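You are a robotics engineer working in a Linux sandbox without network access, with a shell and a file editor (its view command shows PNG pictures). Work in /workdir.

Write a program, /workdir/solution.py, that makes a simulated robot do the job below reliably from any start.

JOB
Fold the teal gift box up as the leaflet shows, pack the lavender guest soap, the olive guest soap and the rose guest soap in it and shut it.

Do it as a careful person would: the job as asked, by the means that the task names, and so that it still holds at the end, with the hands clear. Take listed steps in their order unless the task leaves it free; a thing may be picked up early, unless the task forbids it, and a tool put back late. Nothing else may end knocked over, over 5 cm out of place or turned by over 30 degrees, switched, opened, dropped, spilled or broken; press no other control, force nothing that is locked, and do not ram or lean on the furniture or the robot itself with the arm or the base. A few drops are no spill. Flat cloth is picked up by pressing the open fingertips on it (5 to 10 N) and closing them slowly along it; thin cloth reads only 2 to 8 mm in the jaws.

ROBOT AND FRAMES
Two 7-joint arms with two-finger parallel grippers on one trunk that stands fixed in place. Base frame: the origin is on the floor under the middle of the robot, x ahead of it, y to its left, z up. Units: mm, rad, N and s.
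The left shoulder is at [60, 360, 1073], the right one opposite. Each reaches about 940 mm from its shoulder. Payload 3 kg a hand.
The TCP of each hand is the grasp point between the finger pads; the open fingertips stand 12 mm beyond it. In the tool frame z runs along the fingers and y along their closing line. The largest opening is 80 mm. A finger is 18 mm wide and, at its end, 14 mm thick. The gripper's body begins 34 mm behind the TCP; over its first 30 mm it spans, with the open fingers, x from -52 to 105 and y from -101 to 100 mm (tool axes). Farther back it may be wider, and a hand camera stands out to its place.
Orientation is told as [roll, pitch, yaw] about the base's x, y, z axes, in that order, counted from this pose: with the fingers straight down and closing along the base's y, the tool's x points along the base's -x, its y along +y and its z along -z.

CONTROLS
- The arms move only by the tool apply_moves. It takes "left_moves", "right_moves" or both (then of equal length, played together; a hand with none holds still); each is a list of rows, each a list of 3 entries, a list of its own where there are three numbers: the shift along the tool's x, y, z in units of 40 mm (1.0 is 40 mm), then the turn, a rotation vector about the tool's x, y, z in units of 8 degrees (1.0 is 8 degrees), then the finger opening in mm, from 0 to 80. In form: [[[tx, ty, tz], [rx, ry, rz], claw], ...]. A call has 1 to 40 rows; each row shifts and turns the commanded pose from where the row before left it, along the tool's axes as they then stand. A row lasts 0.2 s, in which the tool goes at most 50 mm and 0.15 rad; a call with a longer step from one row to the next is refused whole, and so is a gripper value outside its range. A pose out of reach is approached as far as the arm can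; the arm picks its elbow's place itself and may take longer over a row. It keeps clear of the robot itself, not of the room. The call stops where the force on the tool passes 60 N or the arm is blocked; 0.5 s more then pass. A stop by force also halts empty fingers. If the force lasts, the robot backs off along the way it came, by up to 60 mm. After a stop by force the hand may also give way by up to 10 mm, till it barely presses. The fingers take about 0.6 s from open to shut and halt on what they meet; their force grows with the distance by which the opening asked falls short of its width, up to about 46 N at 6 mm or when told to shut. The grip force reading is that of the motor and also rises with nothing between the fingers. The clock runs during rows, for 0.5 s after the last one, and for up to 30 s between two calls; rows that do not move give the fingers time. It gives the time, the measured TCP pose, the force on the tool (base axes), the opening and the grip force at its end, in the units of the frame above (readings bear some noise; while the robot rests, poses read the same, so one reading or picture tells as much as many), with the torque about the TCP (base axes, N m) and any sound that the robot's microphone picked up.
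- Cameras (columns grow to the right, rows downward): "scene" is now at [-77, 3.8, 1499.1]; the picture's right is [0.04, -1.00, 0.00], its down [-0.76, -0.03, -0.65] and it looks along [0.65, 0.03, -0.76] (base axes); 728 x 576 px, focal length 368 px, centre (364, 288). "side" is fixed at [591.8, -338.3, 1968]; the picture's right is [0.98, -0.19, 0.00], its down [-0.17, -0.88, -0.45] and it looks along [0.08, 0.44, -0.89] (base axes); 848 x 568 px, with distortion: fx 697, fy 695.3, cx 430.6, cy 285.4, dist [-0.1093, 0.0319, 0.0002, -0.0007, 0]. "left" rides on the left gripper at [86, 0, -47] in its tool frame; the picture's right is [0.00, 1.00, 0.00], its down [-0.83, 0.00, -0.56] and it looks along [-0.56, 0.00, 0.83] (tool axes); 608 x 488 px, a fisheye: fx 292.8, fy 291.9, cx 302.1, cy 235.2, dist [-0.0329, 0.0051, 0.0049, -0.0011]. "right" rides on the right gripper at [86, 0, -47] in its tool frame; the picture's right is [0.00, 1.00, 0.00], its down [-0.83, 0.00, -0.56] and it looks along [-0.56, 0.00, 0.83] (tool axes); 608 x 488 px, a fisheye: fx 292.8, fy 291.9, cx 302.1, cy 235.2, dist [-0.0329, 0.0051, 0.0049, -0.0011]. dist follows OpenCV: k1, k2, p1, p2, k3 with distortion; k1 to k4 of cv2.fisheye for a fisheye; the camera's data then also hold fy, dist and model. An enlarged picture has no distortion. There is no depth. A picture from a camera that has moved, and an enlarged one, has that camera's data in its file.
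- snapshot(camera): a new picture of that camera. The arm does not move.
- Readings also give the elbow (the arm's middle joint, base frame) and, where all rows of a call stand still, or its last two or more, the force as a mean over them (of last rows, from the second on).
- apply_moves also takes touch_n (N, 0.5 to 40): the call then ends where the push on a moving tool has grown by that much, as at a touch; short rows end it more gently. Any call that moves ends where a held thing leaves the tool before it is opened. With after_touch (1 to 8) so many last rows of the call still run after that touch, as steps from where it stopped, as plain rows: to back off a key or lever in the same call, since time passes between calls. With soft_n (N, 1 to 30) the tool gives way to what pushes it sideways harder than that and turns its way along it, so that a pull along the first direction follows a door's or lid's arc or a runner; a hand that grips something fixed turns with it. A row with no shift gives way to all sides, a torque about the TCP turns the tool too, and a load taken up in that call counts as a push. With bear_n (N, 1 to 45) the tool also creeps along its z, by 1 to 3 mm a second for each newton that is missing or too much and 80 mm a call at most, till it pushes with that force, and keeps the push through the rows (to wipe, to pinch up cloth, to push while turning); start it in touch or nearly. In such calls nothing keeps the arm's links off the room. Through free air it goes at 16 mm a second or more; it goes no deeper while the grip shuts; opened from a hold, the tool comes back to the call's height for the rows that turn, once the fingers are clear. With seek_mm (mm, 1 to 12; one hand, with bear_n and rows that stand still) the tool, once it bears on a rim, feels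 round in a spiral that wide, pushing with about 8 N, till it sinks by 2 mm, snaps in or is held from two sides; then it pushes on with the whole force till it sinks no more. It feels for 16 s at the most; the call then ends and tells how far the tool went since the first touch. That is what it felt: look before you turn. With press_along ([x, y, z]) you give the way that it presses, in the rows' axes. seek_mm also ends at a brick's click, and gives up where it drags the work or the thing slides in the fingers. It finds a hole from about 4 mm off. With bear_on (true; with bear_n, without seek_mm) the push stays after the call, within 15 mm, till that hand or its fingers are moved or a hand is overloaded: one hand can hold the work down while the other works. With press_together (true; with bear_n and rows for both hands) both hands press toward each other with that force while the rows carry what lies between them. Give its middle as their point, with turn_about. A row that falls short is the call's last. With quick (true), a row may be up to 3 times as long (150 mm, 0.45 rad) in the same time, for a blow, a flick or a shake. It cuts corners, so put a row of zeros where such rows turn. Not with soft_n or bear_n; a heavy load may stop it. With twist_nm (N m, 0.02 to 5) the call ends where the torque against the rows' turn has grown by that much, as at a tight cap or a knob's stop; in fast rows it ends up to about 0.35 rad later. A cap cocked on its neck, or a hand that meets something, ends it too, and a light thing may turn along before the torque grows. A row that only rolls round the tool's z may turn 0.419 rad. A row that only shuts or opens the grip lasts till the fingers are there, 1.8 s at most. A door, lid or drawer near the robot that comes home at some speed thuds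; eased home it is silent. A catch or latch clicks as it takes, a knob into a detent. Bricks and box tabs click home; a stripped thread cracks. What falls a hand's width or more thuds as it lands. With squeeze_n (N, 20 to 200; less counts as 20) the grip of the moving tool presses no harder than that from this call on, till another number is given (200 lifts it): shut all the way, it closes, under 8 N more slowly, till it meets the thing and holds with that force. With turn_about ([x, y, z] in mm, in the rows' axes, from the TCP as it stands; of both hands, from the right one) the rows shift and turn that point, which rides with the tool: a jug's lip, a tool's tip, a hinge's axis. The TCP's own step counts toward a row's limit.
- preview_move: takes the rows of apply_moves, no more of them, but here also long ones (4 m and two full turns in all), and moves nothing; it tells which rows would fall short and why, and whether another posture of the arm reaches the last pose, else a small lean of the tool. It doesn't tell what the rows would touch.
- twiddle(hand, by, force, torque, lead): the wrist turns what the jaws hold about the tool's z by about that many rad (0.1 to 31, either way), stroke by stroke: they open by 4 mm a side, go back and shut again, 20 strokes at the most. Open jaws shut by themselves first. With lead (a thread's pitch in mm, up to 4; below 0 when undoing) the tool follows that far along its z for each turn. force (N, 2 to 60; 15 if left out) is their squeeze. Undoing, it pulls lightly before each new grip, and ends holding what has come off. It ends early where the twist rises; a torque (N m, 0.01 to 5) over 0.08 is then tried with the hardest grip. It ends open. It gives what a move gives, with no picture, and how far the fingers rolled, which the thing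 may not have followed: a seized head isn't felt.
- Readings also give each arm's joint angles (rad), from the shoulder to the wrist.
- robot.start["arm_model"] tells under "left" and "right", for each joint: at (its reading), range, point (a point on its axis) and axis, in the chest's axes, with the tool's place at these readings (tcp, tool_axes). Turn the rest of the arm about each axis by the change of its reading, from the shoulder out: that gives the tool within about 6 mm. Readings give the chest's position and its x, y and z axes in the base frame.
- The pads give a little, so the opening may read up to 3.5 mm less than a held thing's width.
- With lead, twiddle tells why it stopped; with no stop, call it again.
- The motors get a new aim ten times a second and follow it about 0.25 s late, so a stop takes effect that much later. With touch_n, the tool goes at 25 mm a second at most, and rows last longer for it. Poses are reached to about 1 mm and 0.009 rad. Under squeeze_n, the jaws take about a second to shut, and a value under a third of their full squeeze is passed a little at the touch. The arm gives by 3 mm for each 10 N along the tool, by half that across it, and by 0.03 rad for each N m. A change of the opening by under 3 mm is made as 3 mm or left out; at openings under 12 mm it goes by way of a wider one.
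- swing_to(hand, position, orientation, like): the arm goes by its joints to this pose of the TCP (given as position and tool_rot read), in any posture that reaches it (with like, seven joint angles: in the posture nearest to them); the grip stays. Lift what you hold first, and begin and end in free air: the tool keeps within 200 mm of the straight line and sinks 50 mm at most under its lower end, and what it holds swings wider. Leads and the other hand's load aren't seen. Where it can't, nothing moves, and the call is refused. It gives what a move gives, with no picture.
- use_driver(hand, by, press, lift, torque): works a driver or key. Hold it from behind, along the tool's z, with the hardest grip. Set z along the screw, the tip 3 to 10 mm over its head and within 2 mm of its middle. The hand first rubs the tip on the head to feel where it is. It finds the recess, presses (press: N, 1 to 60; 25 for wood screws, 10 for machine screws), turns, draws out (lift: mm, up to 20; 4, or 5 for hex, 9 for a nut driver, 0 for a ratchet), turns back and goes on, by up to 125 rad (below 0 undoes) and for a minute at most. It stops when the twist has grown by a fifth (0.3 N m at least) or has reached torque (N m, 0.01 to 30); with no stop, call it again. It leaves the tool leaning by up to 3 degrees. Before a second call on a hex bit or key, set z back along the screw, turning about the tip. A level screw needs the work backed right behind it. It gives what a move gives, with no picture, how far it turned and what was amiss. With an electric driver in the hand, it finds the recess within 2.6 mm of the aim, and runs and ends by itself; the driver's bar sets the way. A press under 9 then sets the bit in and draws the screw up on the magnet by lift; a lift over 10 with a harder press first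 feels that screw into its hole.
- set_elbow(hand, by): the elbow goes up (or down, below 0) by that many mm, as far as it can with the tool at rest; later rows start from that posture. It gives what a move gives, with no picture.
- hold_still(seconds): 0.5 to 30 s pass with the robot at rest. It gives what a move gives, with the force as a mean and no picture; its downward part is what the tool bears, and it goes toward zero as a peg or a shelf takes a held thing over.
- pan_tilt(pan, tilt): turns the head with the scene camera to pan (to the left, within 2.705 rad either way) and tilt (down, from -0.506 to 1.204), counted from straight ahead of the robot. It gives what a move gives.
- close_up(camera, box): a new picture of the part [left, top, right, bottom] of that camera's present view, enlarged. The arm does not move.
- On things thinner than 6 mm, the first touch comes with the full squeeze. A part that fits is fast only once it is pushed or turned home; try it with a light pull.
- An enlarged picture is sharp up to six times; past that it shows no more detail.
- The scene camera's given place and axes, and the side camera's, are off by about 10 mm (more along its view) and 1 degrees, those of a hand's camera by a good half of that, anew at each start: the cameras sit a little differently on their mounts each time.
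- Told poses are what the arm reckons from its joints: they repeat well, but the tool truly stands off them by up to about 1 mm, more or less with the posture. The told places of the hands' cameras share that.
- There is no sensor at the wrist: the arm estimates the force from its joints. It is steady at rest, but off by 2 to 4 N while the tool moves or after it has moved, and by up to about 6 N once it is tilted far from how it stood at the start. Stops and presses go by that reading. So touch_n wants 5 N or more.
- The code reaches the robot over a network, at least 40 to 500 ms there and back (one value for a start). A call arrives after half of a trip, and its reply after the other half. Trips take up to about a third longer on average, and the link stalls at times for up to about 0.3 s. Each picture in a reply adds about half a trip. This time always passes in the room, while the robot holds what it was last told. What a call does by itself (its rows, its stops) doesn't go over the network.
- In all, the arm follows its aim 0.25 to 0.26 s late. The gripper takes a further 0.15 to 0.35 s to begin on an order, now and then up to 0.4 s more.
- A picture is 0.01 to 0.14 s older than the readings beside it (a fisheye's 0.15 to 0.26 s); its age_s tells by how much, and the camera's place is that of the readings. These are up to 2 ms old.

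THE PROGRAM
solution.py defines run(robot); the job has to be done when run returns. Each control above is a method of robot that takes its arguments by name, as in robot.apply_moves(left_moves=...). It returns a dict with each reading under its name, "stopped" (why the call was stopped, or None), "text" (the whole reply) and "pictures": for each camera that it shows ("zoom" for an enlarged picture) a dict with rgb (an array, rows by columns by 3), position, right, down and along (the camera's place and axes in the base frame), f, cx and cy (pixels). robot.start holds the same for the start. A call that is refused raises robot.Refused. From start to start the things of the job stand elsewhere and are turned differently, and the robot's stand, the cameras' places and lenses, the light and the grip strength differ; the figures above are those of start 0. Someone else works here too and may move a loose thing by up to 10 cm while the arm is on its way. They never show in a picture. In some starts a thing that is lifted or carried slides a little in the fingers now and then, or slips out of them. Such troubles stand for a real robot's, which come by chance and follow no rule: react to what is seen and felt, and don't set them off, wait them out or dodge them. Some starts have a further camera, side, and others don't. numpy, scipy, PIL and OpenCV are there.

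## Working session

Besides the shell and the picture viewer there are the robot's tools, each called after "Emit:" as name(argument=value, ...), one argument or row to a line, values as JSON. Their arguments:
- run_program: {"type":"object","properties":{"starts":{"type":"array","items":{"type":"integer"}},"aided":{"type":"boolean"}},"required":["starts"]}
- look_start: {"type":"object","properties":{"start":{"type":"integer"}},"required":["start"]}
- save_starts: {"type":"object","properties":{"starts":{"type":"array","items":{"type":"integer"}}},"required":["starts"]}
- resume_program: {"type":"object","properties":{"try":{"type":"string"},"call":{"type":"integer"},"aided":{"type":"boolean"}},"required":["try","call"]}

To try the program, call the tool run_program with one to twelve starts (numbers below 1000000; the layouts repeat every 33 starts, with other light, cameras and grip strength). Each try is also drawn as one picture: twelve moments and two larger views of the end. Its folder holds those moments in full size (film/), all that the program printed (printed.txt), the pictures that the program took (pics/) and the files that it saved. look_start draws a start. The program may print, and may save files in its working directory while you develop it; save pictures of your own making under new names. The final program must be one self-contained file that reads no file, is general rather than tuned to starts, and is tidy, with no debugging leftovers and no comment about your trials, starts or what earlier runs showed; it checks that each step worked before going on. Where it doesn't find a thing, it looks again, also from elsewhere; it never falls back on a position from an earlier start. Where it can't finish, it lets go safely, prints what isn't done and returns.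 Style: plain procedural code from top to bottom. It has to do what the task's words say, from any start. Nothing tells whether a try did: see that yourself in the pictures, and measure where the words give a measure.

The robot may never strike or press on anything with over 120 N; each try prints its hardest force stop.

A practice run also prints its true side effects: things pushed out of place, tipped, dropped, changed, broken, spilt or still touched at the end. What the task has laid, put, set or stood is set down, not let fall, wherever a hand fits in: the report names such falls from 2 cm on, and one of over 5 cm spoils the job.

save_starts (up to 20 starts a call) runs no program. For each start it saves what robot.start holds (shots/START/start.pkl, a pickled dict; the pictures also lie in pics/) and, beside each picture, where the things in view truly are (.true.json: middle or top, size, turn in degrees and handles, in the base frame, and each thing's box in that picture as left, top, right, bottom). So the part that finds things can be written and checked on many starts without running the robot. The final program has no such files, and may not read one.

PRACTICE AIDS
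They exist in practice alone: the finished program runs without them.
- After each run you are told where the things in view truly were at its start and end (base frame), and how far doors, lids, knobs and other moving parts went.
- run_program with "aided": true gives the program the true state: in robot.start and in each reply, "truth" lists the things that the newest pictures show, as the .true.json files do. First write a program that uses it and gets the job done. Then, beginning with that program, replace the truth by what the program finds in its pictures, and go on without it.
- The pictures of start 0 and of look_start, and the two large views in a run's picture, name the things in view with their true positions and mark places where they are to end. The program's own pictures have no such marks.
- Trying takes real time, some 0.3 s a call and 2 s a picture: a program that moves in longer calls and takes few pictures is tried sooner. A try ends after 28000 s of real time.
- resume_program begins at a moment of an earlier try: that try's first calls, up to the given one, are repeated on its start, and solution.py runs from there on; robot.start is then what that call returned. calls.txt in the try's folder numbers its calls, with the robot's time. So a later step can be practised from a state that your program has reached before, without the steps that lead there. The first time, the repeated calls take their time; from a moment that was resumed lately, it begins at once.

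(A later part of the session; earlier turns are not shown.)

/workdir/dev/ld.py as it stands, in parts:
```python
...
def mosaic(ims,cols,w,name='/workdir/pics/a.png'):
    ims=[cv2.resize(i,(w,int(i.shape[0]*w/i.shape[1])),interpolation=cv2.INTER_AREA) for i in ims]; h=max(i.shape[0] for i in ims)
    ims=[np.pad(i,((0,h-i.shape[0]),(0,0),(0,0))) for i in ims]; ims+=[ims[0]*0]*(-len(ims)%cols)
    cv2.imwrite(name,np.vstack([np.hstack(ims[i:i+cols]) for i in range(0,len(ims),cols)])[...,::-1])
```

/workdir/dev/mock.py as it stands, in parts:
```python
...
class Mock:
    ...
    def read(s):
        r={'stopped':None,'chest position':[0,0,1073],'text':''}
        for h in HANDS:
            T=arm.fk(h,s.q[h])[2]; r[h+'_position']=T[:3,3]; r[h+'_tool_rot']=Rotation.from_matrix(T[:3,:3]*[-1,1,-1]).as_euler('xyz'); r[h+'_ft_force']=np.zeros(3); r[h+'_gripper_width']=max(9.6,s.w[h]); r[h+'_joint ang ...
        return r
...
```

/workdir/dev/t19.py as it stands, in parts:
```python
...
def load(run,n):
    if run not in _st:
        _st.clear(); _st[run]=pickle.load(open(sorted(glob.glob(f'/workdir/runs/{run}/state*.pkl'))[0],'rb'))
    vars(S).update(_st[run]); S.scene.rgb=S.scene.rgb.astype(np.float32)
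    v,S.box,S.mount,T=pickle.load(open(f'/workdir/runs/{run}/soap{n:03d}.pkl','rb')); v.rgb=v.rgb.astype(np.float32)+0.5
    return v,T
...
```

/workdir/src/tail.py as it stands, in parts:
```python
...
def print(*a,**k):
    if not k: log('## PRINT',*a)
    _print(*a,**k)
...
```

View /workdir/runs/080_start25/film.png

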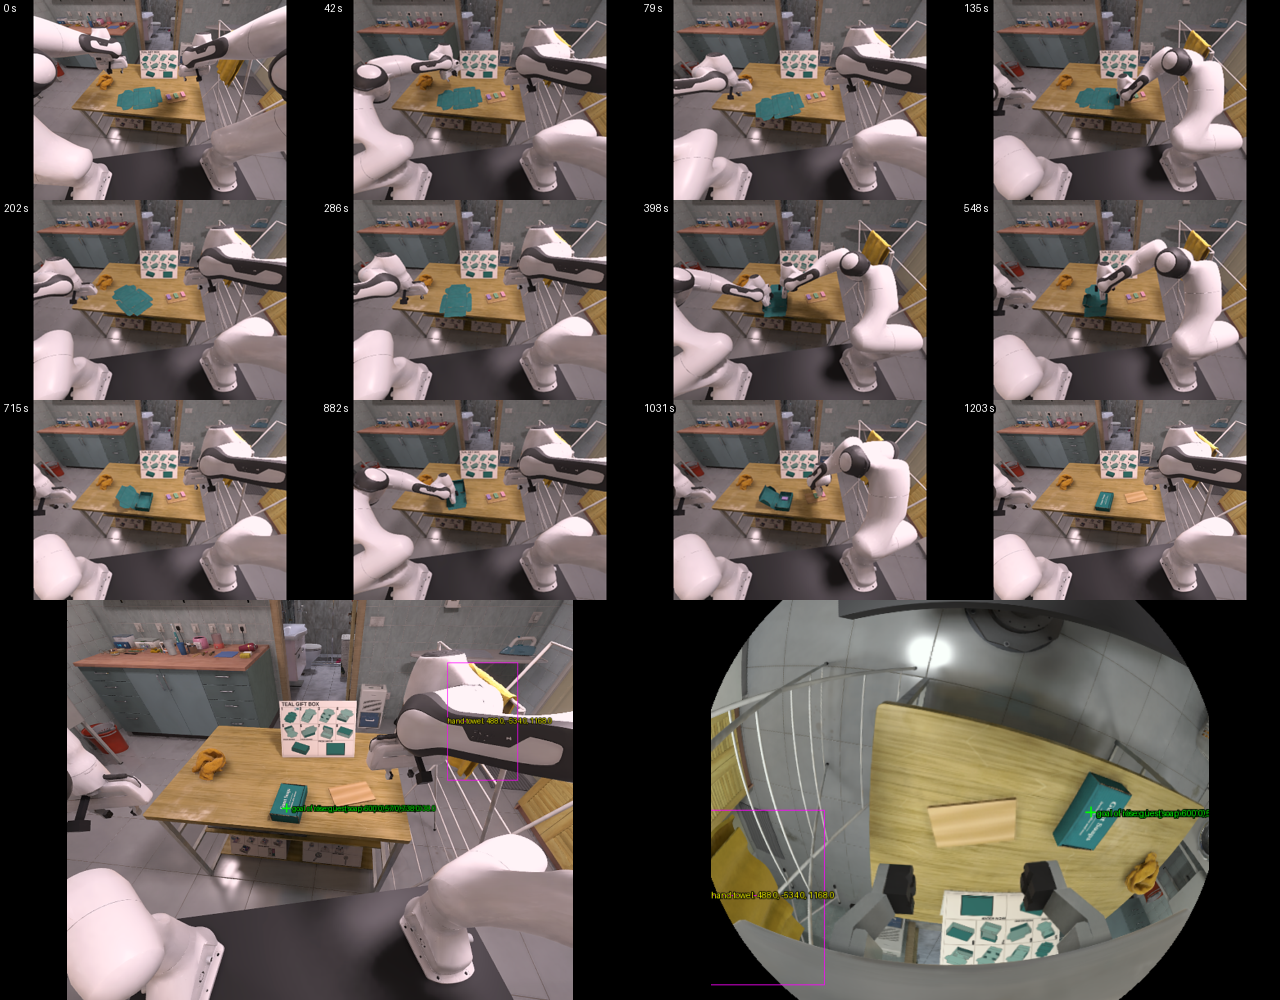

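```bash
cd /workdir && awk '/## done 20 /,0' runs/080_start25/log.txt | cut -c1-200 | head -40; python - <<'F'
import re,ast
for d in ('080_start25','080_start31'):
    rows=[]
    for l in open(f'runs/{d}/text.txt'):
        n,r=l.split(' ',1); r=ast.literal_eval(r)
        e=[x for x in r if x.startswith('right_elbow')]; j=[x for x in r if x.startswith('right_joint')]
        if e: rows.append((int(n),ast.literal_eval(e[0].split(': ')[1]),j[0].split(': ')[1]))
    last=None
    for n,e,j in rows:
        if e[1]<-380 and e!=last: print(d,n,e,j)
        last=e
F
cat shots/25/pics/000_scene.true.json 2>/dev/null | python -c "
import json,sys
for t in json.load(sys.stdin): 
    if 'box' not in t['name']: print(t)" | cut -c1-400
```

```text
## done 20 check_soaps 519 t1100
520 t1106 shut_lid/tuck_flap/press_on/travel R [ -96.  -267.   292.9] F [ 0 -1 -1] g49.6
521 t1110 shut_lid/tuck_flap/press_on/travel/swing swing right [-0.4  0.4  1.   2.3  0.4  0.3 -1.2]
522 t1112 shut_lid/tuck_flap/press_on/travel R [  0.9 -64.9  57.3] F [ 0  0 -1] g49.6
523 t1114 shut_lid/tuck_flap/press_on/touch_down R [  1.5 -65.3  48.4] F [-1 -1 -1] g49.6 touch
524 t1116 shut_lid/tuck_flap/press_on/bear R [  1.6 -64.9  48. ] F [-4 -2 16] g50.0
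525 t1118 shut_lid/tuck_flap/travel L [-210.8  296.1  263.2] F [2 2 0] g0.0
526 t1120 shut_lid/tuck_flap/travel/swing swing left [-1.1  0.8  1.2  2.  -0.1  1.  -0.2]
527 t1122 shut_lid/tuck_flap/travel L [  0.3 223.1  66.4] F [ 2 -3  1] g0.0
528 t1128 shut_lid/tuck_flap L [  0.3  89.6 109.1] F [3 1 1] g40.3 LBE=89 BW=87 LID=5
529 t1131 shut_lid/tuck_flap L [-0.4 54.3 80.7] F [5 2 1] g77.5 RBE=90 BW=90 LID=38
530 t1132 shut_lid/tuck_flap R [  0.7 -73.4  48.9] F [-1  0 -2] g49.6
531 t1133 shut_lid/tuck_flap R [   0.  -111.7   61.5] F [-2  0 -2] g49.6
532 t1135 shut_lid/tuck_flap L [-0.  35.3 58.4] F [3 0 2] g77.7 LID=61
533 t1139 shut_lid/tuck_flap R [  0.8 -64.8  95.2] F [-1  0 -2] g49.6
534 t1144 shut_lid/tuck_flap L [ 1.3 32.2 44.6] F [ 2 10  9] g80.0 R [  0.2 -54.2  57.3] F [-2 -4 -1] g49.6 BW=86 LID=78 FL=102
535 t1145 shut_lid/tuck_flap R [   0.  -112.8   86.8] F [-1  1 -2] g49.6 FL=94 box=(601,56,736,-15,0) lave=(641,51,748,75,0) oliv=(598,64,748,74,0) rose=(557,75,748,74,0)
536 t1147 shut_lid/tuck_flap/park/rise R [   0.6 -113.8  209.1] F [-1  0 -2] g49.6 LID=80
537 t1150 shut_lid/tuck_flap/park/swing swing right [ 0.4 -0.4  0.   2.5  0.   1.   0.4]
538 t1152 shut_lid/tuck_flap/park/travel R [-158.7 -396.1  363.6] F [-1 -1 -1] g49.6
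539 t1154 shut_lid/tuck_flap L [-0.4 29.  32.3] F [4 0 4] g80.0 BW=88 LID=94 LW=98 FL=86
540 t1160 shut_lid/tuck_flap/wait RS=90
541 t1165 shut_lid/tuck_flap L [ -0.5 158.9  65.7] F [ 3 -1  0] g80.0 LS=90 FL=84
542 t1167 shut_lid/lid_excess/rise L [  0.2 159.2 200.3] F [ 1  0 -1] g80.0
543 t1170 shut_lid/lid_excess/wait
544 t1171 shut_lid/lid_excess/park/rise L [  0.1 158.7 208.5] F [ 2  0 -1] g80.0
545 t1174 shut_lid/lid_excess/park/swing swing left [-1.9  1.   2.   2.5 -0.9  1.3  0.7] hand=(488,-534,1168,0,0)
546 t1176 shut_lid/lid_excess/park/travel L [-353.4  339.2  313.8] F [1 0 0] g80.0
547 t1176 shut_lid/lid_excess/close_up
548 t1178 shut_lid/travel L [-214.5  190.8  229.8] F [1 1 1] g60.0
549 t1181 shut_lid/travel/swing swing left [-0.5  0.9  1.1  2.  -1.   1.  -0.7]
550 t1183 shut_lid/travel L [ -0.1 -35.4  96.3] F [1 1 1] g60.0
551 t1186 shut_lid L [  0.8 -35.5  51.9] F [2 1 1] g60.0
552 t1191 shut_lid/wait
553 t1193 shut_lid/lid_excess/rise L [ -0.2 -35.5 199.9] F [0 2 0] g60.0
554 t1197 shut_lid/lid_excess/wait
555 t1200 shut_lid/lid_excess/park/swing swing left [-1.8  1.   2.   2.6 -0.9  1.3  0.9]
556 t1203 shut_lid/lid_excess/park/travel L [-355.5  341.8  313.7] F [2 0 1] g60.0
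557 t1203 shut_lid/lid_excess/close_up
## done 21 shut_lid 557 t1203
080_start25 5 [-99.9, -391.9, 1356.0] [0.204, -0.778, 0.01, 2.731, 0.005, 1.187, 0.208]
080_start25 6 [-120.1, -397.9, 1343.0] [0.225, -0.855, 0.04, 2.702, 0.031, 1.293, 0.241]
080_start25 80 [-107.9, -438.9, 1342.1] [0.394, -0.857, -0.101, 2.702, -0.075, 1.297, 0.346]
080_start25 84 [-107.0, -439.0, 1342.2] [0.394, -0.855, -0.101, 2.7, -0.075, 1.297, 0.347]
080_start25 102 [-113.1, -428.8, 1342.0] [0.351, -0.86, -0.063, 2.707, -0.049, 1.29, 0.323]
080_start25 104 [-113.2, -427.9, 1342.0] [0.349, -0.86, -0.063, 2.707, -0.051, 1.29, 0.321]
080_start25 105 [-111.9, -428.2, 1342.2] [0.351, -0.857, -0.063, 2.705, -0.049, 1.29, 0.323]
080_start25 124 [-108.0, -435.9, 1341.9] [0.386, -0.855, -0.091, 2.698, -0.07, 1.3, 0.347]
080_start25 126 [-108.1, -436.0, 1343.1] [0.386, -0.853, -0.089, 2.697, -0.072, 1.299, 0.347]
080_start25 169 [-106.1, -444.9, 1340.9] [0.419, -0.86, -0.117, 2.7, -0.089, 1.299, 0.372]
080_start25 171 [-106.0, -444.0, 1342.1] [0.419, -0.859, -0.117, 2.698, -0.089, 1.299, 0.372]
080_start25 173 [-105.0, -444.0, 1342.1] [0.419, -0.857, -0.117, 2.698, -0.091, 1.299, 0.37]
080_start25 174 [-105.9, -444.1, 1341.9] [0.417, -0.857, -0.117, 2.698, -0.091, 1.299, 0.37]
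080_start25 194 [-106.9, -436.9, 1342.9] [0.391, -0.852, -0.094, 2.697, -0.073, 1.299, 0.346]
080_start25 226 [-109.1, -438.9, 1341.0] [0.394, -0.862, -0.096, 2.705, -0.08, 1.295, 0.358]
080_start25 230 [-107.9, -439.0, 1341.0] [0.394, -0.86, -0.094, 2.704, -0.08, 1.295, 0.358]
080_start25 231 [-109.0, -439.1, 1340.9] [0.394, -0.86, -0.094, 2.704, -0.08, 1.295, 0.358]
080_start25 258 [-106.8, -441.9, 1342.1] [0.408, -0.859, -0.11, 2.7, -0.087, 1.297, 0.36]
080_start25 305 [-106.1, -440.1, 1343.1] [0.403, -0.852, -0.099, 2.695, -0.084, 1.302, 0.356]
080_start25 307 [-105.0, -439.1, 1343.0] [0.403, -0.85, -0.099, 2.695, -0.084, 1.302, 0.356]
080_start25 329 [-103.8, -443.0, 1343.1] [0.417, -0.85, -0.112, 2.693, -0.094, 1.302, 0.365]
080_start25 368 [-106.9, -440.0, 1342.0] [0.4, -0.857, -0.103, 2.698, -0.079, 1.3, 0.349]
080_start25 373 [-107.1, -439.1, 1342.0] [0.4, -0.855, -0.101, 2.697, -0.079, 1.302, 0.349]
080_start25 393 [-110.0, -436.0, 1341.8] [0.382, -0.859, -0.091, 2.704, -0.07, 1.293, 0.342]
080_start25 395 [-109.1, -435.8, 1341.9] [0.382, -0.859, -0.089, 2.704, -0.07, 1.293, 0.342]
080_start25 418 [-106.1, -444.1, 1340.9] [0.414, -0.86, -0.12, 2.702, -0.093, 1.295, 0.356]
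080_start25 420 [-105.8, -443.0, 1341.1] [0.412, -0.859, -0.119, 2.702, -0.093, 1.295, 0.356]
080_start25 433 [-106.2, -442.9, 1342.1] [0.412, -0.859, -0.117, 2.702, -0.091, 1.295, 0.356]
080_start25 434 [-106.1, -443.0, 1341.0] [0.412, -0.859, -0.117, 2.702, -0.091, 1.295, 0.356]
080_start25 435 [-106.1, -443.0, 1342.1] [0.412, -0.859, -0.117, 2.702, -0.091, 1.295, 0.356]
080_start25 445 [31.0, -386.8, 1397.0] [0.436, -0.367, -0.145, 2.538, -0.061, 0.97, 0.332]
080_start25 465 [-108.9, -439.1, 1341.0] [0.396, -0.86, -0.099, 2.702, -0.075, 1.297, 0.351]
080_start25 470 [27.9, -388.1, 1397.1] [0.398, -0.375, -0.161, 2.545, -0.068, 0.972, 0.286]
080_start25 490 [-108.0, -438.9, 1342.1] [0.393, -0.859, -0.099, 2.704, -0.079, 1.29, 0.349]
080_start25 494 [26.1, -390.8, 1395.9] [0.377, -0.384, -0.197, 2.552, -0.093, 0.967, 0.243]
080_start25 514 [-106.1, -446.1, 1341.0] [0.424, -0.862, -0.122, 2.7, -0.096, 1.3, 0.372]
080_start25 531 [324.0, -380.1, 1263.9] [-0.298, 0.749, 0.777, 2.255, 0.175, -0.014, -1.236]
080_start25 535 [311.1, -386.9, 1280.1] [-0.347, 0.691, 0.822, 2.278, 0.138, 0.031, -1.185]
080_start25 536 [232.9, -388.9, 1348.0] [-0.6, 0.41, 1.11, 2.306, 0.281, 0.278, -1.166]
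080_start25 538 [-110.0, -428.9, 1344.1] [0.354, -0.85, -0.068, 2.697, -0.051, 1.3, 0.321]
080_start25 539 [-109.0, -428.1, 1344.1] [0.354, -0.848, -0.068, 2.695, -0.051, 1.3, 0.321]
080_start25 548 [-110.1, -428.1, 1344.0] [0.354, -0.848, -0.066, 2.695, -0.049, 1.302, 0.321]
080_start31 5 [-102.0, -386.0, 1355.1] [0.162, -0.782, 0.009, 2.735, 0.003, 1.185, 0.168]
080_start31 6 [-122.0, -391.8, 1342.9] [0.199, -0.855, 0.061, 2.702, 0.047, 1.293, 0.227]
080_start31 9 [-122.1, -392.1, 1342.1] [0.199, -0.855, 0.061, 2.704, 0.047, 1.293, 0.227]
080_start31 13 [-122.0, -392.2, 1342.8] [0.199, -0.855, 0.061, 2.704, 0.047, 1.293, 0.227]
080_start31 14 [-122.2, -392.0, 1341.9] [0.199, -0.855, 0.061, 2.704, 0.047, 1.293, 0.227]
080_start31 15 [-122.2, -392.1, 1342.9] [0.199, -0.855, 0.061, 2.702, 0.047, 1.293, 0.227]
080_start31 16 [-122.0, -392.0, 1342.0] [0.199, -0.855, 0.061, 2.704, 0.047, 1.293, 0.225]
080_start31 22 [-121.8, -392.1, 1343.1] [0.199, -0.855, 0.061, 2.704, 0.047, 1.293, 0.225]
080_start31 34 [-122.0, -392.1, 1342.0] [0.199, -0.855, 0.061, 2.704, 0.047, 1.293, 0.227]
080_start31 40 [-122.1, -392.2, 1343.0] [0.199, -0.855, 0.061, 2.704, 0.049, 1.293, 0.227]
080_start31 53 [12.9, -398.0, 1394.3] [0.723, -0.442, 0.026, 2.672, 0.01, 0.913, 0.738]
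080_start31 54 [-96.0, -469.0, 1338.0] [0.522, -0.873, -0.206, 2.7, -0.161, 1.304, 0.429]
080_start31 56 [-97.1, -469.0, 1337.8] [0.52, -0.874, -0.206, 2.702, -0.161, 1.306, 0.429]
080_start31 88 [-103.2, -451.9, 1340.0] [0.452, -0.864, -0.143, 2.702, -0.113, 1.297, 0.386]
080_start31 90 [-102.8, -452.1, 1341.0] [0.45, -0.862, -0.143, 2.702, -0.115, 1.297, 0.386]
080_start31 113 [-106.1, -446.0, 1341.0] [0.421, -0.862, -0.124, 2.702, -0.096, 1.3, 0.367]
080_start31 145 [-101.1, -460.1, 1339.1] [0.482, -0.867, -0.169, 2.702, -0.133, 1.302, 0.407]
080_start31 147 [-100.1, -459.1, 1340.0] [0.482, -0.866, -0.169, 2.7, -0.133, 1.304, 0.407]
080_start31 177 [-103.0, -453.1, 1339.9] [0.454, -0.866, -0.15, 2.702, -0.117, 1.302, 0.384]
080_start31 184 [-1.0, -392.9, 1392.0] [0.609, -0.468, 0.098, 2.709, 0.059, 0.904, 0.66]
080_start31 228 [-103.0, -453.0, 1340.0] [0.454, -0.864, -0.154, 2.705, -0.117, 1.295, 0.386]
080_start31 232 [-102.9, -453.0, 1341.0] [0.454, -0.862, -0.15, 2.704, -0.115, 1.295, 0.387]
080_start31 233 [-102.9, -453.0, 1340.0] [0.454, -0.862, -0.15, 2.704, -0.115, 1.295, 0.387]
080_start31 234 [-102.8, -453.0, 1341.0] [0.454, -0.862, -0.15, 2.704, -0.115, 1.295, 0.387]
080_start31 238 [-103.1, -453.1, 1340.0] [0.454, -0.862, -0.15, 2.704, -0.115, 1.295, 0.386]
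080_start31 268 [23.1, -383.1, 1397.0] [0.562, -0.389, 0.005, 2.576, 0.003, 0.956, 0.565]
080_start31 290 [19.0, -386.1, 1396.0] [0.567, -0.403, 0.003, 2.562, 0.0, 0.984, 0.571]
080_start31 291 [-103.1, -452.1, 1341.1] [0.449, -0.862, -0.143, 2.698, -0.113, 1.302, 0.384]
080_start31 293 [-102.8, -451.0, 1340.8] [0.449, -0.86, -0.143, 2.698, -0.113, 1.302, 0.384]
080_start31 298 [16.9, -390.2, 1395.0] [0.536, -0.417, -0.042, 2.594, -0.024, 0.969, 0.508]
080_start31 315 [20.1, -382.0, 1396.1] [0.539, -0.394, 0.023, 2.553, 0.01, 0.983, 0.553]
080_start31 316 [-107.2, -442.1, 1341.0] [0.408, -0.859, -0.112, 2.7, -0.087, 1.297, 0.36]
080_start31 318 [-107.1, -442.0, 1342.0] [0.408, -0.859, -0.11, 2.7, -0.089, 1.297, 0.361]
080_start31 323 [-9.0, -391.9, 1391.0] [0.525, -0.489, 0.084, 2.653, 0.047, 0.977, 0.574]
080_start31 340 [10.9, -388.9, 1394.9] [0.565, -0.429, 0.019, 2.583, 0.014, 0.99, 0.581]
080_start31 341 [-104.9, -446.0, 1341.0] [0.424, -0.859, -0.124, 2.7, -0.101, 1.3, 0.363]
080_start31 343 [-105.1, -446.0, 1342.1] [0.424, -0.857, -0.124, 2.698, -0.101, 1.3, 0.365]
080_start31 348 [-105.0, -445.1, 1342.1] [0.424, -0.857, -0.124, 2.698, -0.099, 1.3, 0.363]
080_start31 349 [-104.9, -445.9, 1342.0] [0.424, -0.857, -0.124, 2.698, -0.099, 1.3, 0.363]
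080_start31 352 [-106.0, -446.1, 1340.9] [0.422, -0.862, -0.122, 2.704, -0.101, 1.293, 0.365]
080_start31 355 [-107.0, -446.0, 1340.1] [0.422, -0.864, -0.122, 2.704, -0.103, 1.293, 0.365]
080_start31 358 [-105.7, -446.0, 1340.8] [0.422, -0.864, -0.122, 2.704, -0.101, 1.293, 0.365]
080_start31 359 [-106.8, -445.9, 1340.9] [0.422, -0.864, -0.122, 2.704, -0.101, 1.293, 0.365]
080_start31 360 [-107.1, -446.0, 1339.9] [0.422, -0.864, -0.122, 2.704, -0.101, 1.293, 0.365]
080_start31 361 [-106.0, -445.8, 1340.9] [0.422, -0.864, -0.122, 2.704, -0.101, 1.293, 0.365]
080_start31 363 [-106.9, -446.1, 1340.0] [0.422, -0.864, -0.122, 2.704, -0.101, 1.293, 0.365]
080_start31 368 [15.9, -393.9, 1394.8] [0.449, -0.419, -0.136, 2.571, -0.077, 0.981, 0.361]
080_start31 388 [-105.0, -447.9, 1341.1] [0.435, -0.862, -0.131, 2.7, -0.103, 1.3, 0.377]
080_start31 393 [-4.9, -406.0, 1390.1] [0.461, -0.494, -0.147, 2.63, -0.082, 1.005, 0.377]
080_start31 413 [-107.0, -443.1, 1341.2] [0.414, -0.86, -0.113, 2.702, -0.091, 1.297, 0.361]
080_start31 417 [-30.2, -412.0, 1383.0] [0.433, -0.576, -0.12, 2.695, -0.072, 1.023, 0.37]
080_start31 437 [-103.0, -451.9, 1341.1] [0.452, -0.86, -0.145, 2.698, -0.113, 1.304, 0.393]
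080_start31 461 [-110.0, -429.0, 1343.2] [0.354, -0.852, -0.066, 2.7, -0.052, 1.292, 0.325]
080_start31 462 [-111.0, -429.0, 1343.0] [0.354, -0.853, -0.065, 2.7, -0.052, 1.293, 0.325]Traceback (most recent call last):
  File "<string>", line 3, in <module>
    for t in json.load(sys.stdin):
             ~~~~~~~~~^^^^^^^^^^^
    return loads(fp.read(),
        cls=cls, object_hook=object_hook,
        parse_float=parse_float, parse_int=parse_int,
        parse_constant=parse_constant, object_pairs_hook=object_pairs_hook, **kw)
    return _default_decoder.decode(s)
           ~~~~~~~~~~~~~~~~~~~~~~~^^^
    obj, end = self.raw_decode(s, idx=_w(s, 0).end())
               ~~~~~~~~~~~~~~~^^^^^^^^^^^^^^^^^^^^^^^
    raise JSONDecodeError("Expecting value", s, err.value) from None
json.decoder.JSONDecodeError: Expecting value: line 1 column 1 (char 0)
```

Emit:
save_starts(
  starts=[25,31,27,29],
)

```text
shots/25: start.pkl, pics/000_scene.true.json, pics/000_right.true.json, pics/000_left.true.json, pics/000_side.true.json
shots/31: start.pkl, pics/000_scene.true.json, pics/000_right.true.json, pics/000_left.true.json, pics/000_side.true.json
shots/27: start.pkl, pics/000_scene.true.json, pics/000_right.true.json, pics/000_left.true.json, pics/000_side.true.json
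shots/29: start.pkl, pics/000_scene.true.json, pics/000_right.true.json, pics/000_left.true.json, pics/000_side.true.json
```

```bash
cd /workdir && ls shots | tr '\n' ' '; cat dev/ld.py; cat dev/sub.py
```

```text
0 1 10 11 12 13 14 15 16 17 18 19 2 20 21 22 23 24 25 27 29 3 31 33 330 331 332 333 334 335 336 337 338 339 34 340 341 342 343 344 345 346 347 348 349 35 350 351 352 353 354 36 363 364 365 366 367 368 369 37 370 371 372 373 374 375 376 377 378 379 38 380 381 382 39 396 397 398 399 4 40 400 401 402 403 404 405 406 407 408 409 41 410 416 417 418 419 42 420 429 43 430 431 432 433 439 44 440 441 442 443 444 445 446 447 448 449 45 450 451 452 453 46 47 48 49 5 50 51 52 53 54 55 56 57 6 7 8 86 87 88 89 9 90 import sys,pickle,time,glob; sys.path.append('/workdir')
exec(''.join(open(f).read() for f in sorted(glob.glob('/workdir/src/p*.py'))))
np.set_printoptions(suppress=True,precision=1,linewidth=200)
STARTS=[0,2,3,37,7,9,47,44,18,6]
def fresh():
    S.height_error=dict.fromkeys(HANDS,0)
    S.box=dict.fromkeys([*PANELS,'x','y','yaw','tipped'],0.0); S.box['z']=750; S.mount={c:np.zeros(6) for c in('scene','left','right')}
def data(s): return pickle.load(open(f'/workdir/runs/031_start{s}/data.pkl','rb'))
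def mosaic(ims,cols,w,name='/workdir/pics/a.png'):
    ims=[cv2.resize(i,(w,int(i.shape[0]*w/i.shape[1])),interpolation=cv2.INTER_AREA) for i in ims]; h=max(i.shape[0] for i in ims)
    ims=[np.pad(i,((0,h-i.shape[0]),(0,0),(0,0))) for i in ims]; ims+=[ims[0]*0]*(-len(ims)%cols)
    cv2.imwrite(name,np.vstack([np.hstack(ims[i:i+cols]) for i in range(0,len(ims),cols)])[...,::-1])
def sub(p,a,b):
    import glob
    p=glob.glob(f'/workdir/src/p{p}_*.py')[0] if isinstance(p,int) else p
    s=open(p).read(); assert s.count(a)==1,(p,a,s.count(a)); open(p,'w').write(s.replace(a,b))
def func(p,name,new):
    import glob,re
    p=glob.glob(f'/workdir/src/p{p}_*.py')[0]; s=open(p).read()
    m=re.search(rf'^def {name}\(.*?(?=^\S|\Z)',s[:],re.S|re.M) 
    a=s.index(f'\ndef {name}(')+1; m=re.search(r'\n\n\n(?=\S)|\n*\Z',s[a:]); b=a+m.start()
    open(p,'w').write(s[:a]+new.strip('\n')+s[b:])
```

```bash
cd /workdir && python - <<'F'
import json,glob,pickle
exec(open('dev/ld.py').read())
seen={}
for d in sorted(glob.glob('shots/*'),key=lambda s:int(s.split('/')[1])):
    n=int(d.split('/')[1])
    for f in glob.glob(d+'/pics/*.true.json'):
        j=json.load(open(f))
        j=j if isinstance(j,list) else j.get('things',j)
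        for t in j:
            if 'box' not in t['name'] and 'soap' not in t['name']:
                seen.setdefault((n%33,t['name']),(n,{k:v for k,v in t.items() if k not in('name','box')}))
for k in sorted(seen): print(k,seen[k])
ims=[cv2.imread(f'shots/{n}/pics/000_{c}.png')[...,::-1] for n in (25,31,27) for c in ('scene','side')]
mosaic(ims,2,720)
F
```

```text
(0, 'hand towel') (33, {'centre': [774.0, -368.0, 1175.0], 'corners': [[898.0, -352.0, 1286.0], [893.0, -333.0, 1222.0], [657.0, -382.0, 1059.0], [649.0, -396.0, 1123.0]], 'top_z': 1299.0, 'own_corners': [[656.0, -394.0, 1047.0], [892.0, -356.0, 1049.0], [885.0, -334.0, 1057.0], [657.0, -382.0, 1059.0]], 'lies_open': 0.06})
(1, 'hand towel') (1, {'centre': [634.0, -366.0, 1179.0], 'corners': [[757.0, -351.0, 1290.0], [752.0, -331.0, 1225.0], [517.0, -382.0, 1062.0], [509.0, -396.0, 1127.0]], 'top_z': 1303.0, 'own_corners': [[516.0, -393.0, 1051.0], [751.0, -354.0, 1053.0], [745.0, -332.0, 1061.0], [517.0, -382.0, 1062.0]], 'lies_open': 0.06})
(2, 'hand towel') (2, {'centre': [694.0, -288.0, 1168.0], 'corners': [[816.0, -267.0, 1279.0], [810.0, -247.0, 1214.0], [577.0, -309.0, 1051.0], [570.0, -323.0, 1116.0]], 'top_z': 1292.0, 'own_corners': [[577.0, -320.0, 1040.0], [810.0, -271.0, 1042.0], [803.0, -249.0, 1050.0], [577.0, -309.0, 1051.0]], 'lies_open': 0.06})
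(3, 'hand towel') (3, {'centre': [384.0, -671.0, 1181.0], 'corners': [[502.0, -711.0, 1292.0], [506.0, -691.0, 1227.0], [273.0, -633.0, 1064.0], [259.0, -642.0, 1129.0]], 'top_z': 1305.0, 'own_corners': [[267.0, -643.0, 1053.0], [495.0, -712.0, 1055.0], [499.0, -689.0, 1063.0], [273.0, -633.0, 1064.0]], 'lies_open': 0.06})
(4, 'hand towel') (4, {'centre': [776.0, -370.0, 1168.0], 'corners': [[899.0, -352.0, 1279.0], [893.0, -333.0, 1214.0], [659.0, -386.0, 1051.0], [651.0, -400.0, 1116.0]], 'top_z': 1292.0, 'own_corners': [[658.0, -398.0, 1040.0], [893.0, -356.0, 1041.0], [886.0, -334.0, 1050.0], [659.0, -386.0, 1051.0]], 'lies_open': 0.06})
(5, 'hand towel') (5, {'centre': [551.0, -582.0, 1173.0], 'corners': [[671.0, -612.0, 1284.0], [674.0, -592.0, 1219.0], [437.0, -553.0, 1056.0], [424.0, -563.0, 1121.0]], 'top_z': 1297.0, 'own_corners': [[431.0, -563.0, 1045.0], [665.0, -613.0, 1047.0], [667.0, -590.0, 1055.0], [437.0, -553.0, 1056.0]], 'lies_open': 0.06})
(6, 'hand towel') (6, {'centre': [774.0, -334.0, 1177.0], 'corners': [[897.0, -319.0, 1288.0], [892.0, -299.0, 1223.0], [657.0, -348.0, 1060.0], [649.0, -362.0, 1125.0]], 'top_z': 1301.0, 'own_corners': [[656.0, -360.0, 1049.0], [891.0, -322.0, 1051.0], [885.0, -300.0, 1059.0], [657.0, -348.0, 1060.0]], 'lies_open': 0.06})
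(7, 'hand towel') (7, {'centre': [710.0, -305.0, 1181.0], 'corners': [[834.0, -301.0, 1292.0], [831.0, -281.0, 1227.0], [592.0, -309.0, 1064.0], [582.0, -323.0, 1129.0]], 'top_z': 1305.0, 'own_corners': [[589.0, -321.0, 1053.0], [828.0, -304.0, 1055.0], [823.0, -281.0, 1063.0], [592.0, -309.0, 1064.0]], 'lies_open': 0.06})
(8, 'hand towel') (8, {'centre': [762.0, -480.0, 1182.0], 'corners': [[886.0, -477.0, 1293.0], [883.0, -457.0, 1228.0], [643.0, -483.0, 1065.0], [634.0, -496.0, 1130.0]], 'top_z': 1306.0, 'own_corners': [[641.0, -494.0, 1054.0], [880.0, -480.0, 1056.0], [875.0, -457.0, 1064.0], [643.0, -483.0, 1065.0]], 'lies_open': 0.06})
(9, 'hand towel') (42, {'centre': [580.0, -400.0, 1167.0], 'corners': [[704.0, -405.0, 1278.0], [703.0, -385.0, 1214.0], [462.0, -395.0, 1051.0], [452.0, -408.0, 1115.0]], 'top_z': 1291.0, 'own_corners': [[459.0, -406.0, 1039.0], [698.0, -408.0, 1041.0], [695.0, -384.0, 1049.0], [462.0, -395.0, 1051.0]], 'lies_open': 0.06})
(10, 'hand towel') (10, {'centre': [604.0, -461.0, 1174.0], 'corners': [[728.0, -455.0, 1285.0], [725.0, -435.0, 1220.0], [487.0, -468.0, 1057.0], [478.0, -481.0, 1122.0]], 'top_z': 1298.0, 'own_corners': [[485.0, -479.0, 1046.0], [723.0, -458.0, 1048.0], [718.0, -436.0, 1056.0], [487.0, -468.0, 1057.0]], 'lies_open': 0.06})
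(11, 'hand towel') (11, {'centre': [687.0, -355.0, 1171.0], 'corners': [[811.0, -348.0, 1282.0], [808.0, -328.0, 1217.0], [569.0, -362.0, 1054.0], [561.0, -376.0, 1119.0]], 'top_z': 1295.0, 'own_corners': [[568.0, -373.0, 1043.0], [805.0, -351.0, 1044.0], [800.0, -328.0, 1053.0], [569.0, -362.0, 1054.0]], 'lies_open': 0.06})
(12, 'hand towel') (12, {'centre': [653.0, -415.0, 1177.0], 'corners': [[776.0, -426.0, 1288.0], [776.0, -406.0, 1223.0], [535.0, -404.0, 1060.0], [524.0, -416.0, 1125.0]], 'top_z': 1301.0, 'own_corners': [[532.0, -415.0, 1049.0], [770.0, -429.0, 1051.0], [768.0, -405.0, 1059.0], [535.0, -404.0, 1060.0]], 'lies_open': 0.06})
(13, 'hand towel') (13, {'centre': [724.0, -410.0, 1174.0], 'corners': [[848.0, -405.0, 1285.0], [845.0, -385.0, 1220.0], [606.0, -415.0, 1057.0], [597.0, -428.0, 1122.0]], 'top_z': 1298.0, 'own_corners': [[604.0, -426.0, 1046.0], [842.0, -408.0, 1048.0], [837.0, -385.0, 1056.0], [606.0, -415.0, 1057.0]], 'lies_open': 0.06})
(14, 'hand towel') (344, {'centre': [512.0, -666.0, 1173.0], 'corners': [[632.0, -697.0, 1284.0], [635.0, -677.0, 1220.0], [397.0, -636.0, 1057.0], [385.0, -646.0, 1122.0]], 'top_z': 1297.0, 'own_corners': [[392.0, -646.0, 1045.0], [625.0, -698.0, 1047.0], [628.0, -675.0, 1055.0], [397.0, -636.0, 1057.0]], 'lies_open': 0.06})
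(15, 'hand towel') (15, {'centre': [523.0, -535.0, 1177.0], 'corners': [[645.0, -561.0, 1288.0], [647.0, -540.0, 1223.0], [408.0, -511.0, 1060.0], [396.0, -521.0, 1125.0]], 'top_z': 1301.0, 'own_corners': [[403.0, -521.0, 1049.0], [638.0, -562.0, 1051.0], [639.0, -539.0, 1059.0], [408.0, -511.0, 1060.0]], 'lies_open': 0.06})
(16, 'hand towel') (346, {'centre': [443.0, -577.0, 1176.0], 'corners': [[563.0, -612.0, 1287.0], [566.0, -592.0, 1222.0], [330.0, -544.0, 1059.0], [317.0, -554.0, 1124.0]], 'top_z': 1300.0, 'own_corners': [[325.0, -554.0, 1048.0], [556.0, -613.0, 1050.0], [559.0, -590.0, 1058.0], [330.0, -544.0, 1059.0]], 'lies_open': 0.06})
(17, 'hand towel') (17, {'centre': [587.0, -412.0, 1167.0], 'corners': [[711.0, -406.0, 1278.0], [708.0, -385.0, 1213.0], [470.0, -419.0, 1050.0], [461.0, -432.0, 1115.0]], 'top_z': 1291.0, 'own_corners': [[468.0, -430.0, 1039.0], [706.0, -409.0, 1041.0], [701.0, -386.0, 1049.0], [470.0, -419.0, 1050.0]], 'lies_open': 0.06})
(18, 'hand towel') (51, {'centre': [694.0, -367.0, 1181.0], 'corners': [[816.0, -344.0, 1292.0], [810.0, -325.0, 1227.0], [577.0, -389.0, 1064.0], [570.0, -403.0, 1129.0]], 'top_z': 1305.0, 'own_corners': [[577.0, -400.0, 1053.0], [810.0, -348.0, 1055.0], [802.0, -326.0, 1063.0], [577.0, -389.0, 1064.0]], 'lies_open': 0.06})
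(19, 'hand towel') (19, {'centre': [744.0, -344.0, 1178.0], 'corners': [[867.0, -323.0, 1289.0], [861.0, -304.0, 1224.0], [628.0, -364.0, 1061.0], [621.0, -378.0, 1126.0]], 'top_z': 1302.0, 'own_corners': [[627.0, -376.0, 1050.0], [861.0, -327.0, 1052.0], [854.0, -305.0, 1060.0], [628.0, -364.0, 1061.0]], 'lies_open': 0.06})
(20, 'hand towel') (53, {'centre': [742.0, -385.0, 1174.0], 'corners': [[866.0, -375.0, 1284.0], [862.0, -355.0, 1220.0], [625.0, -394.0, 1057.0], [616.0, -407.0, 1122.0]], 'top_z': 1297.0, 'own_corners': [[623.0, -405.0, 1045.0], [860.0, -379.0, 1047.0], [855.0, -356.0, 1056.0], [625.0, -394.0, 1057.0]], 'lies_open': 0.06})
(21, 'hand towel') (21, {'centre': [645.0, -321.0, 1173.0], 'corners': [[769.0, -317.0, 1284.0], [766.0, -297.0, 1220.0], [527.0, -326.0, 1057.0], [518.0, -339.0, 1122.0]], 'top_z': 1297.0, 'own_corners': [[525.0, -337.0, 1045.0], [763.0, -320.0, 1047.0], [759.0, -297.0, 1055.0], [527.0, -326.0, 1057.0]], 'lies_open': 0.06})
(22, 'hand towel') (22, {'centre': [680.0, -446.0, 1182.0], 'corners': [[804.0, -435.0, 1293.0], [800.0, -415.0, 1228.0], [563.0, -457.0, 1065.0], [554.0, -470.0, 1130.0]], 'top_z': 1306.0, 'own_corners': [[561.0, -468.0, 1054.0], [798.0, -438.0, 1056.0], [792.0, -416.0, 1064.0], [563.0, -457.0, 1065.0]], 'lies_open': 0.06})
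(23, 'hand towel') (23, {'centre': [666.0, -390.0, 1165.0], 'corners': [[790.0, -385.0, 1276.0], [787.0, -365.0, 1211.0], [548.0, -396.0, 1048.0], [539.0, -409.0, 1113.0]], 'top_z': 1289.0, 'own_corners': [[546.0, -407.0, 1037.0], [784.0, -388.0, 1039.0], [779.0, -365.0, 1047.0], [548.0, -396.0, 1048.0]], 'lies_open': 0.06})
(24, 'hand towel') (24, {'centre': [557.0, -469.0, 1181.0], 'corners': [[681.0, -476.0, 1292.0], [680.0, -456.0, 1227.0], [439.0, -463.0, 1064.0], [429.0, -475.0, 1129.0]], 'top_z': 1305.0, 'own_corners': [[436.0, -474.0, 1053.0], [675.0, -478.0, 1055.0], [673.0, -455.0, 1063.0], [439.0, -463.0, 1064.0]], 'lies_open': 0.06})
(25, 'hand towel') (25, {'centre': [513.0, -522.0, 1168.0], 'corners': [[631.0, -560.0, 1279.0], [635.0, -540.0, 1214.0], [400.0, -487.0, 1051.0], [387.0, -496.0, 1116.0]], 'top_z': 1292.0, 'own_corners': [[394.0, -497.0, 1040.0], [624.0, -561.0, 1041.0], [628.0, -538.0, 1050.0], [400.0, -487.0, 1051.0]], 'lies_open': 0.06})
(27, 'hand towel') (27, {'centre': [644.0, -289.0, 1171.0], 'corners': [[768.0, -278.0, 1282.0], [763.0, -258.0, 1217.0], [526.0, -300.0, 1054.0], [518.0, -314.0, 1119.0]], 'top_z': 1295.0, 'own_corners': [[525.0, -311.0, 1043.0], [762.0, -281.0, 1044.0], [756.0, -259.0, 1053.0], [526.0, -300.0, 1054.0]], 'lies_open': 0.06})
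(29, 'hand towel') (29, {'centre': [689.0, -209.0, 1165.0], 'corners': [[811.0, -186.0, 1276.0], [805.0, -166.0, 1211.0], [573.0, -232.0, 1048.0], [566.0, -246.0, 1113.0]], 'top_z': 1289.0, 'own_corners': [[573.0, -243.0, 1037.0], [806.0, -190.0, 1039.0], [798.0, -168.0, 1047.0], [573.0, -232.0, 1048.0]], 'lies_open': 0.06})
(31, 'hand towel') (31, {'centre': [527.0, -481.0, 1177.0], 'corners': [[650.0, -491.0, 1288.0], [650.0, -471.0, 1223.0], [409.0, -471.0, 1060.0], [399.0, -483.0, 1125.0]], 'top_z': 1301.0, 'own_corners': [[406.0, -482.0, 1049.0], [644.0, -493.0, 1051.0], [643.0, -470.0, 1059.0], [409.0, -471.0, 1060.0]], 'lies_open': 0.06})
```

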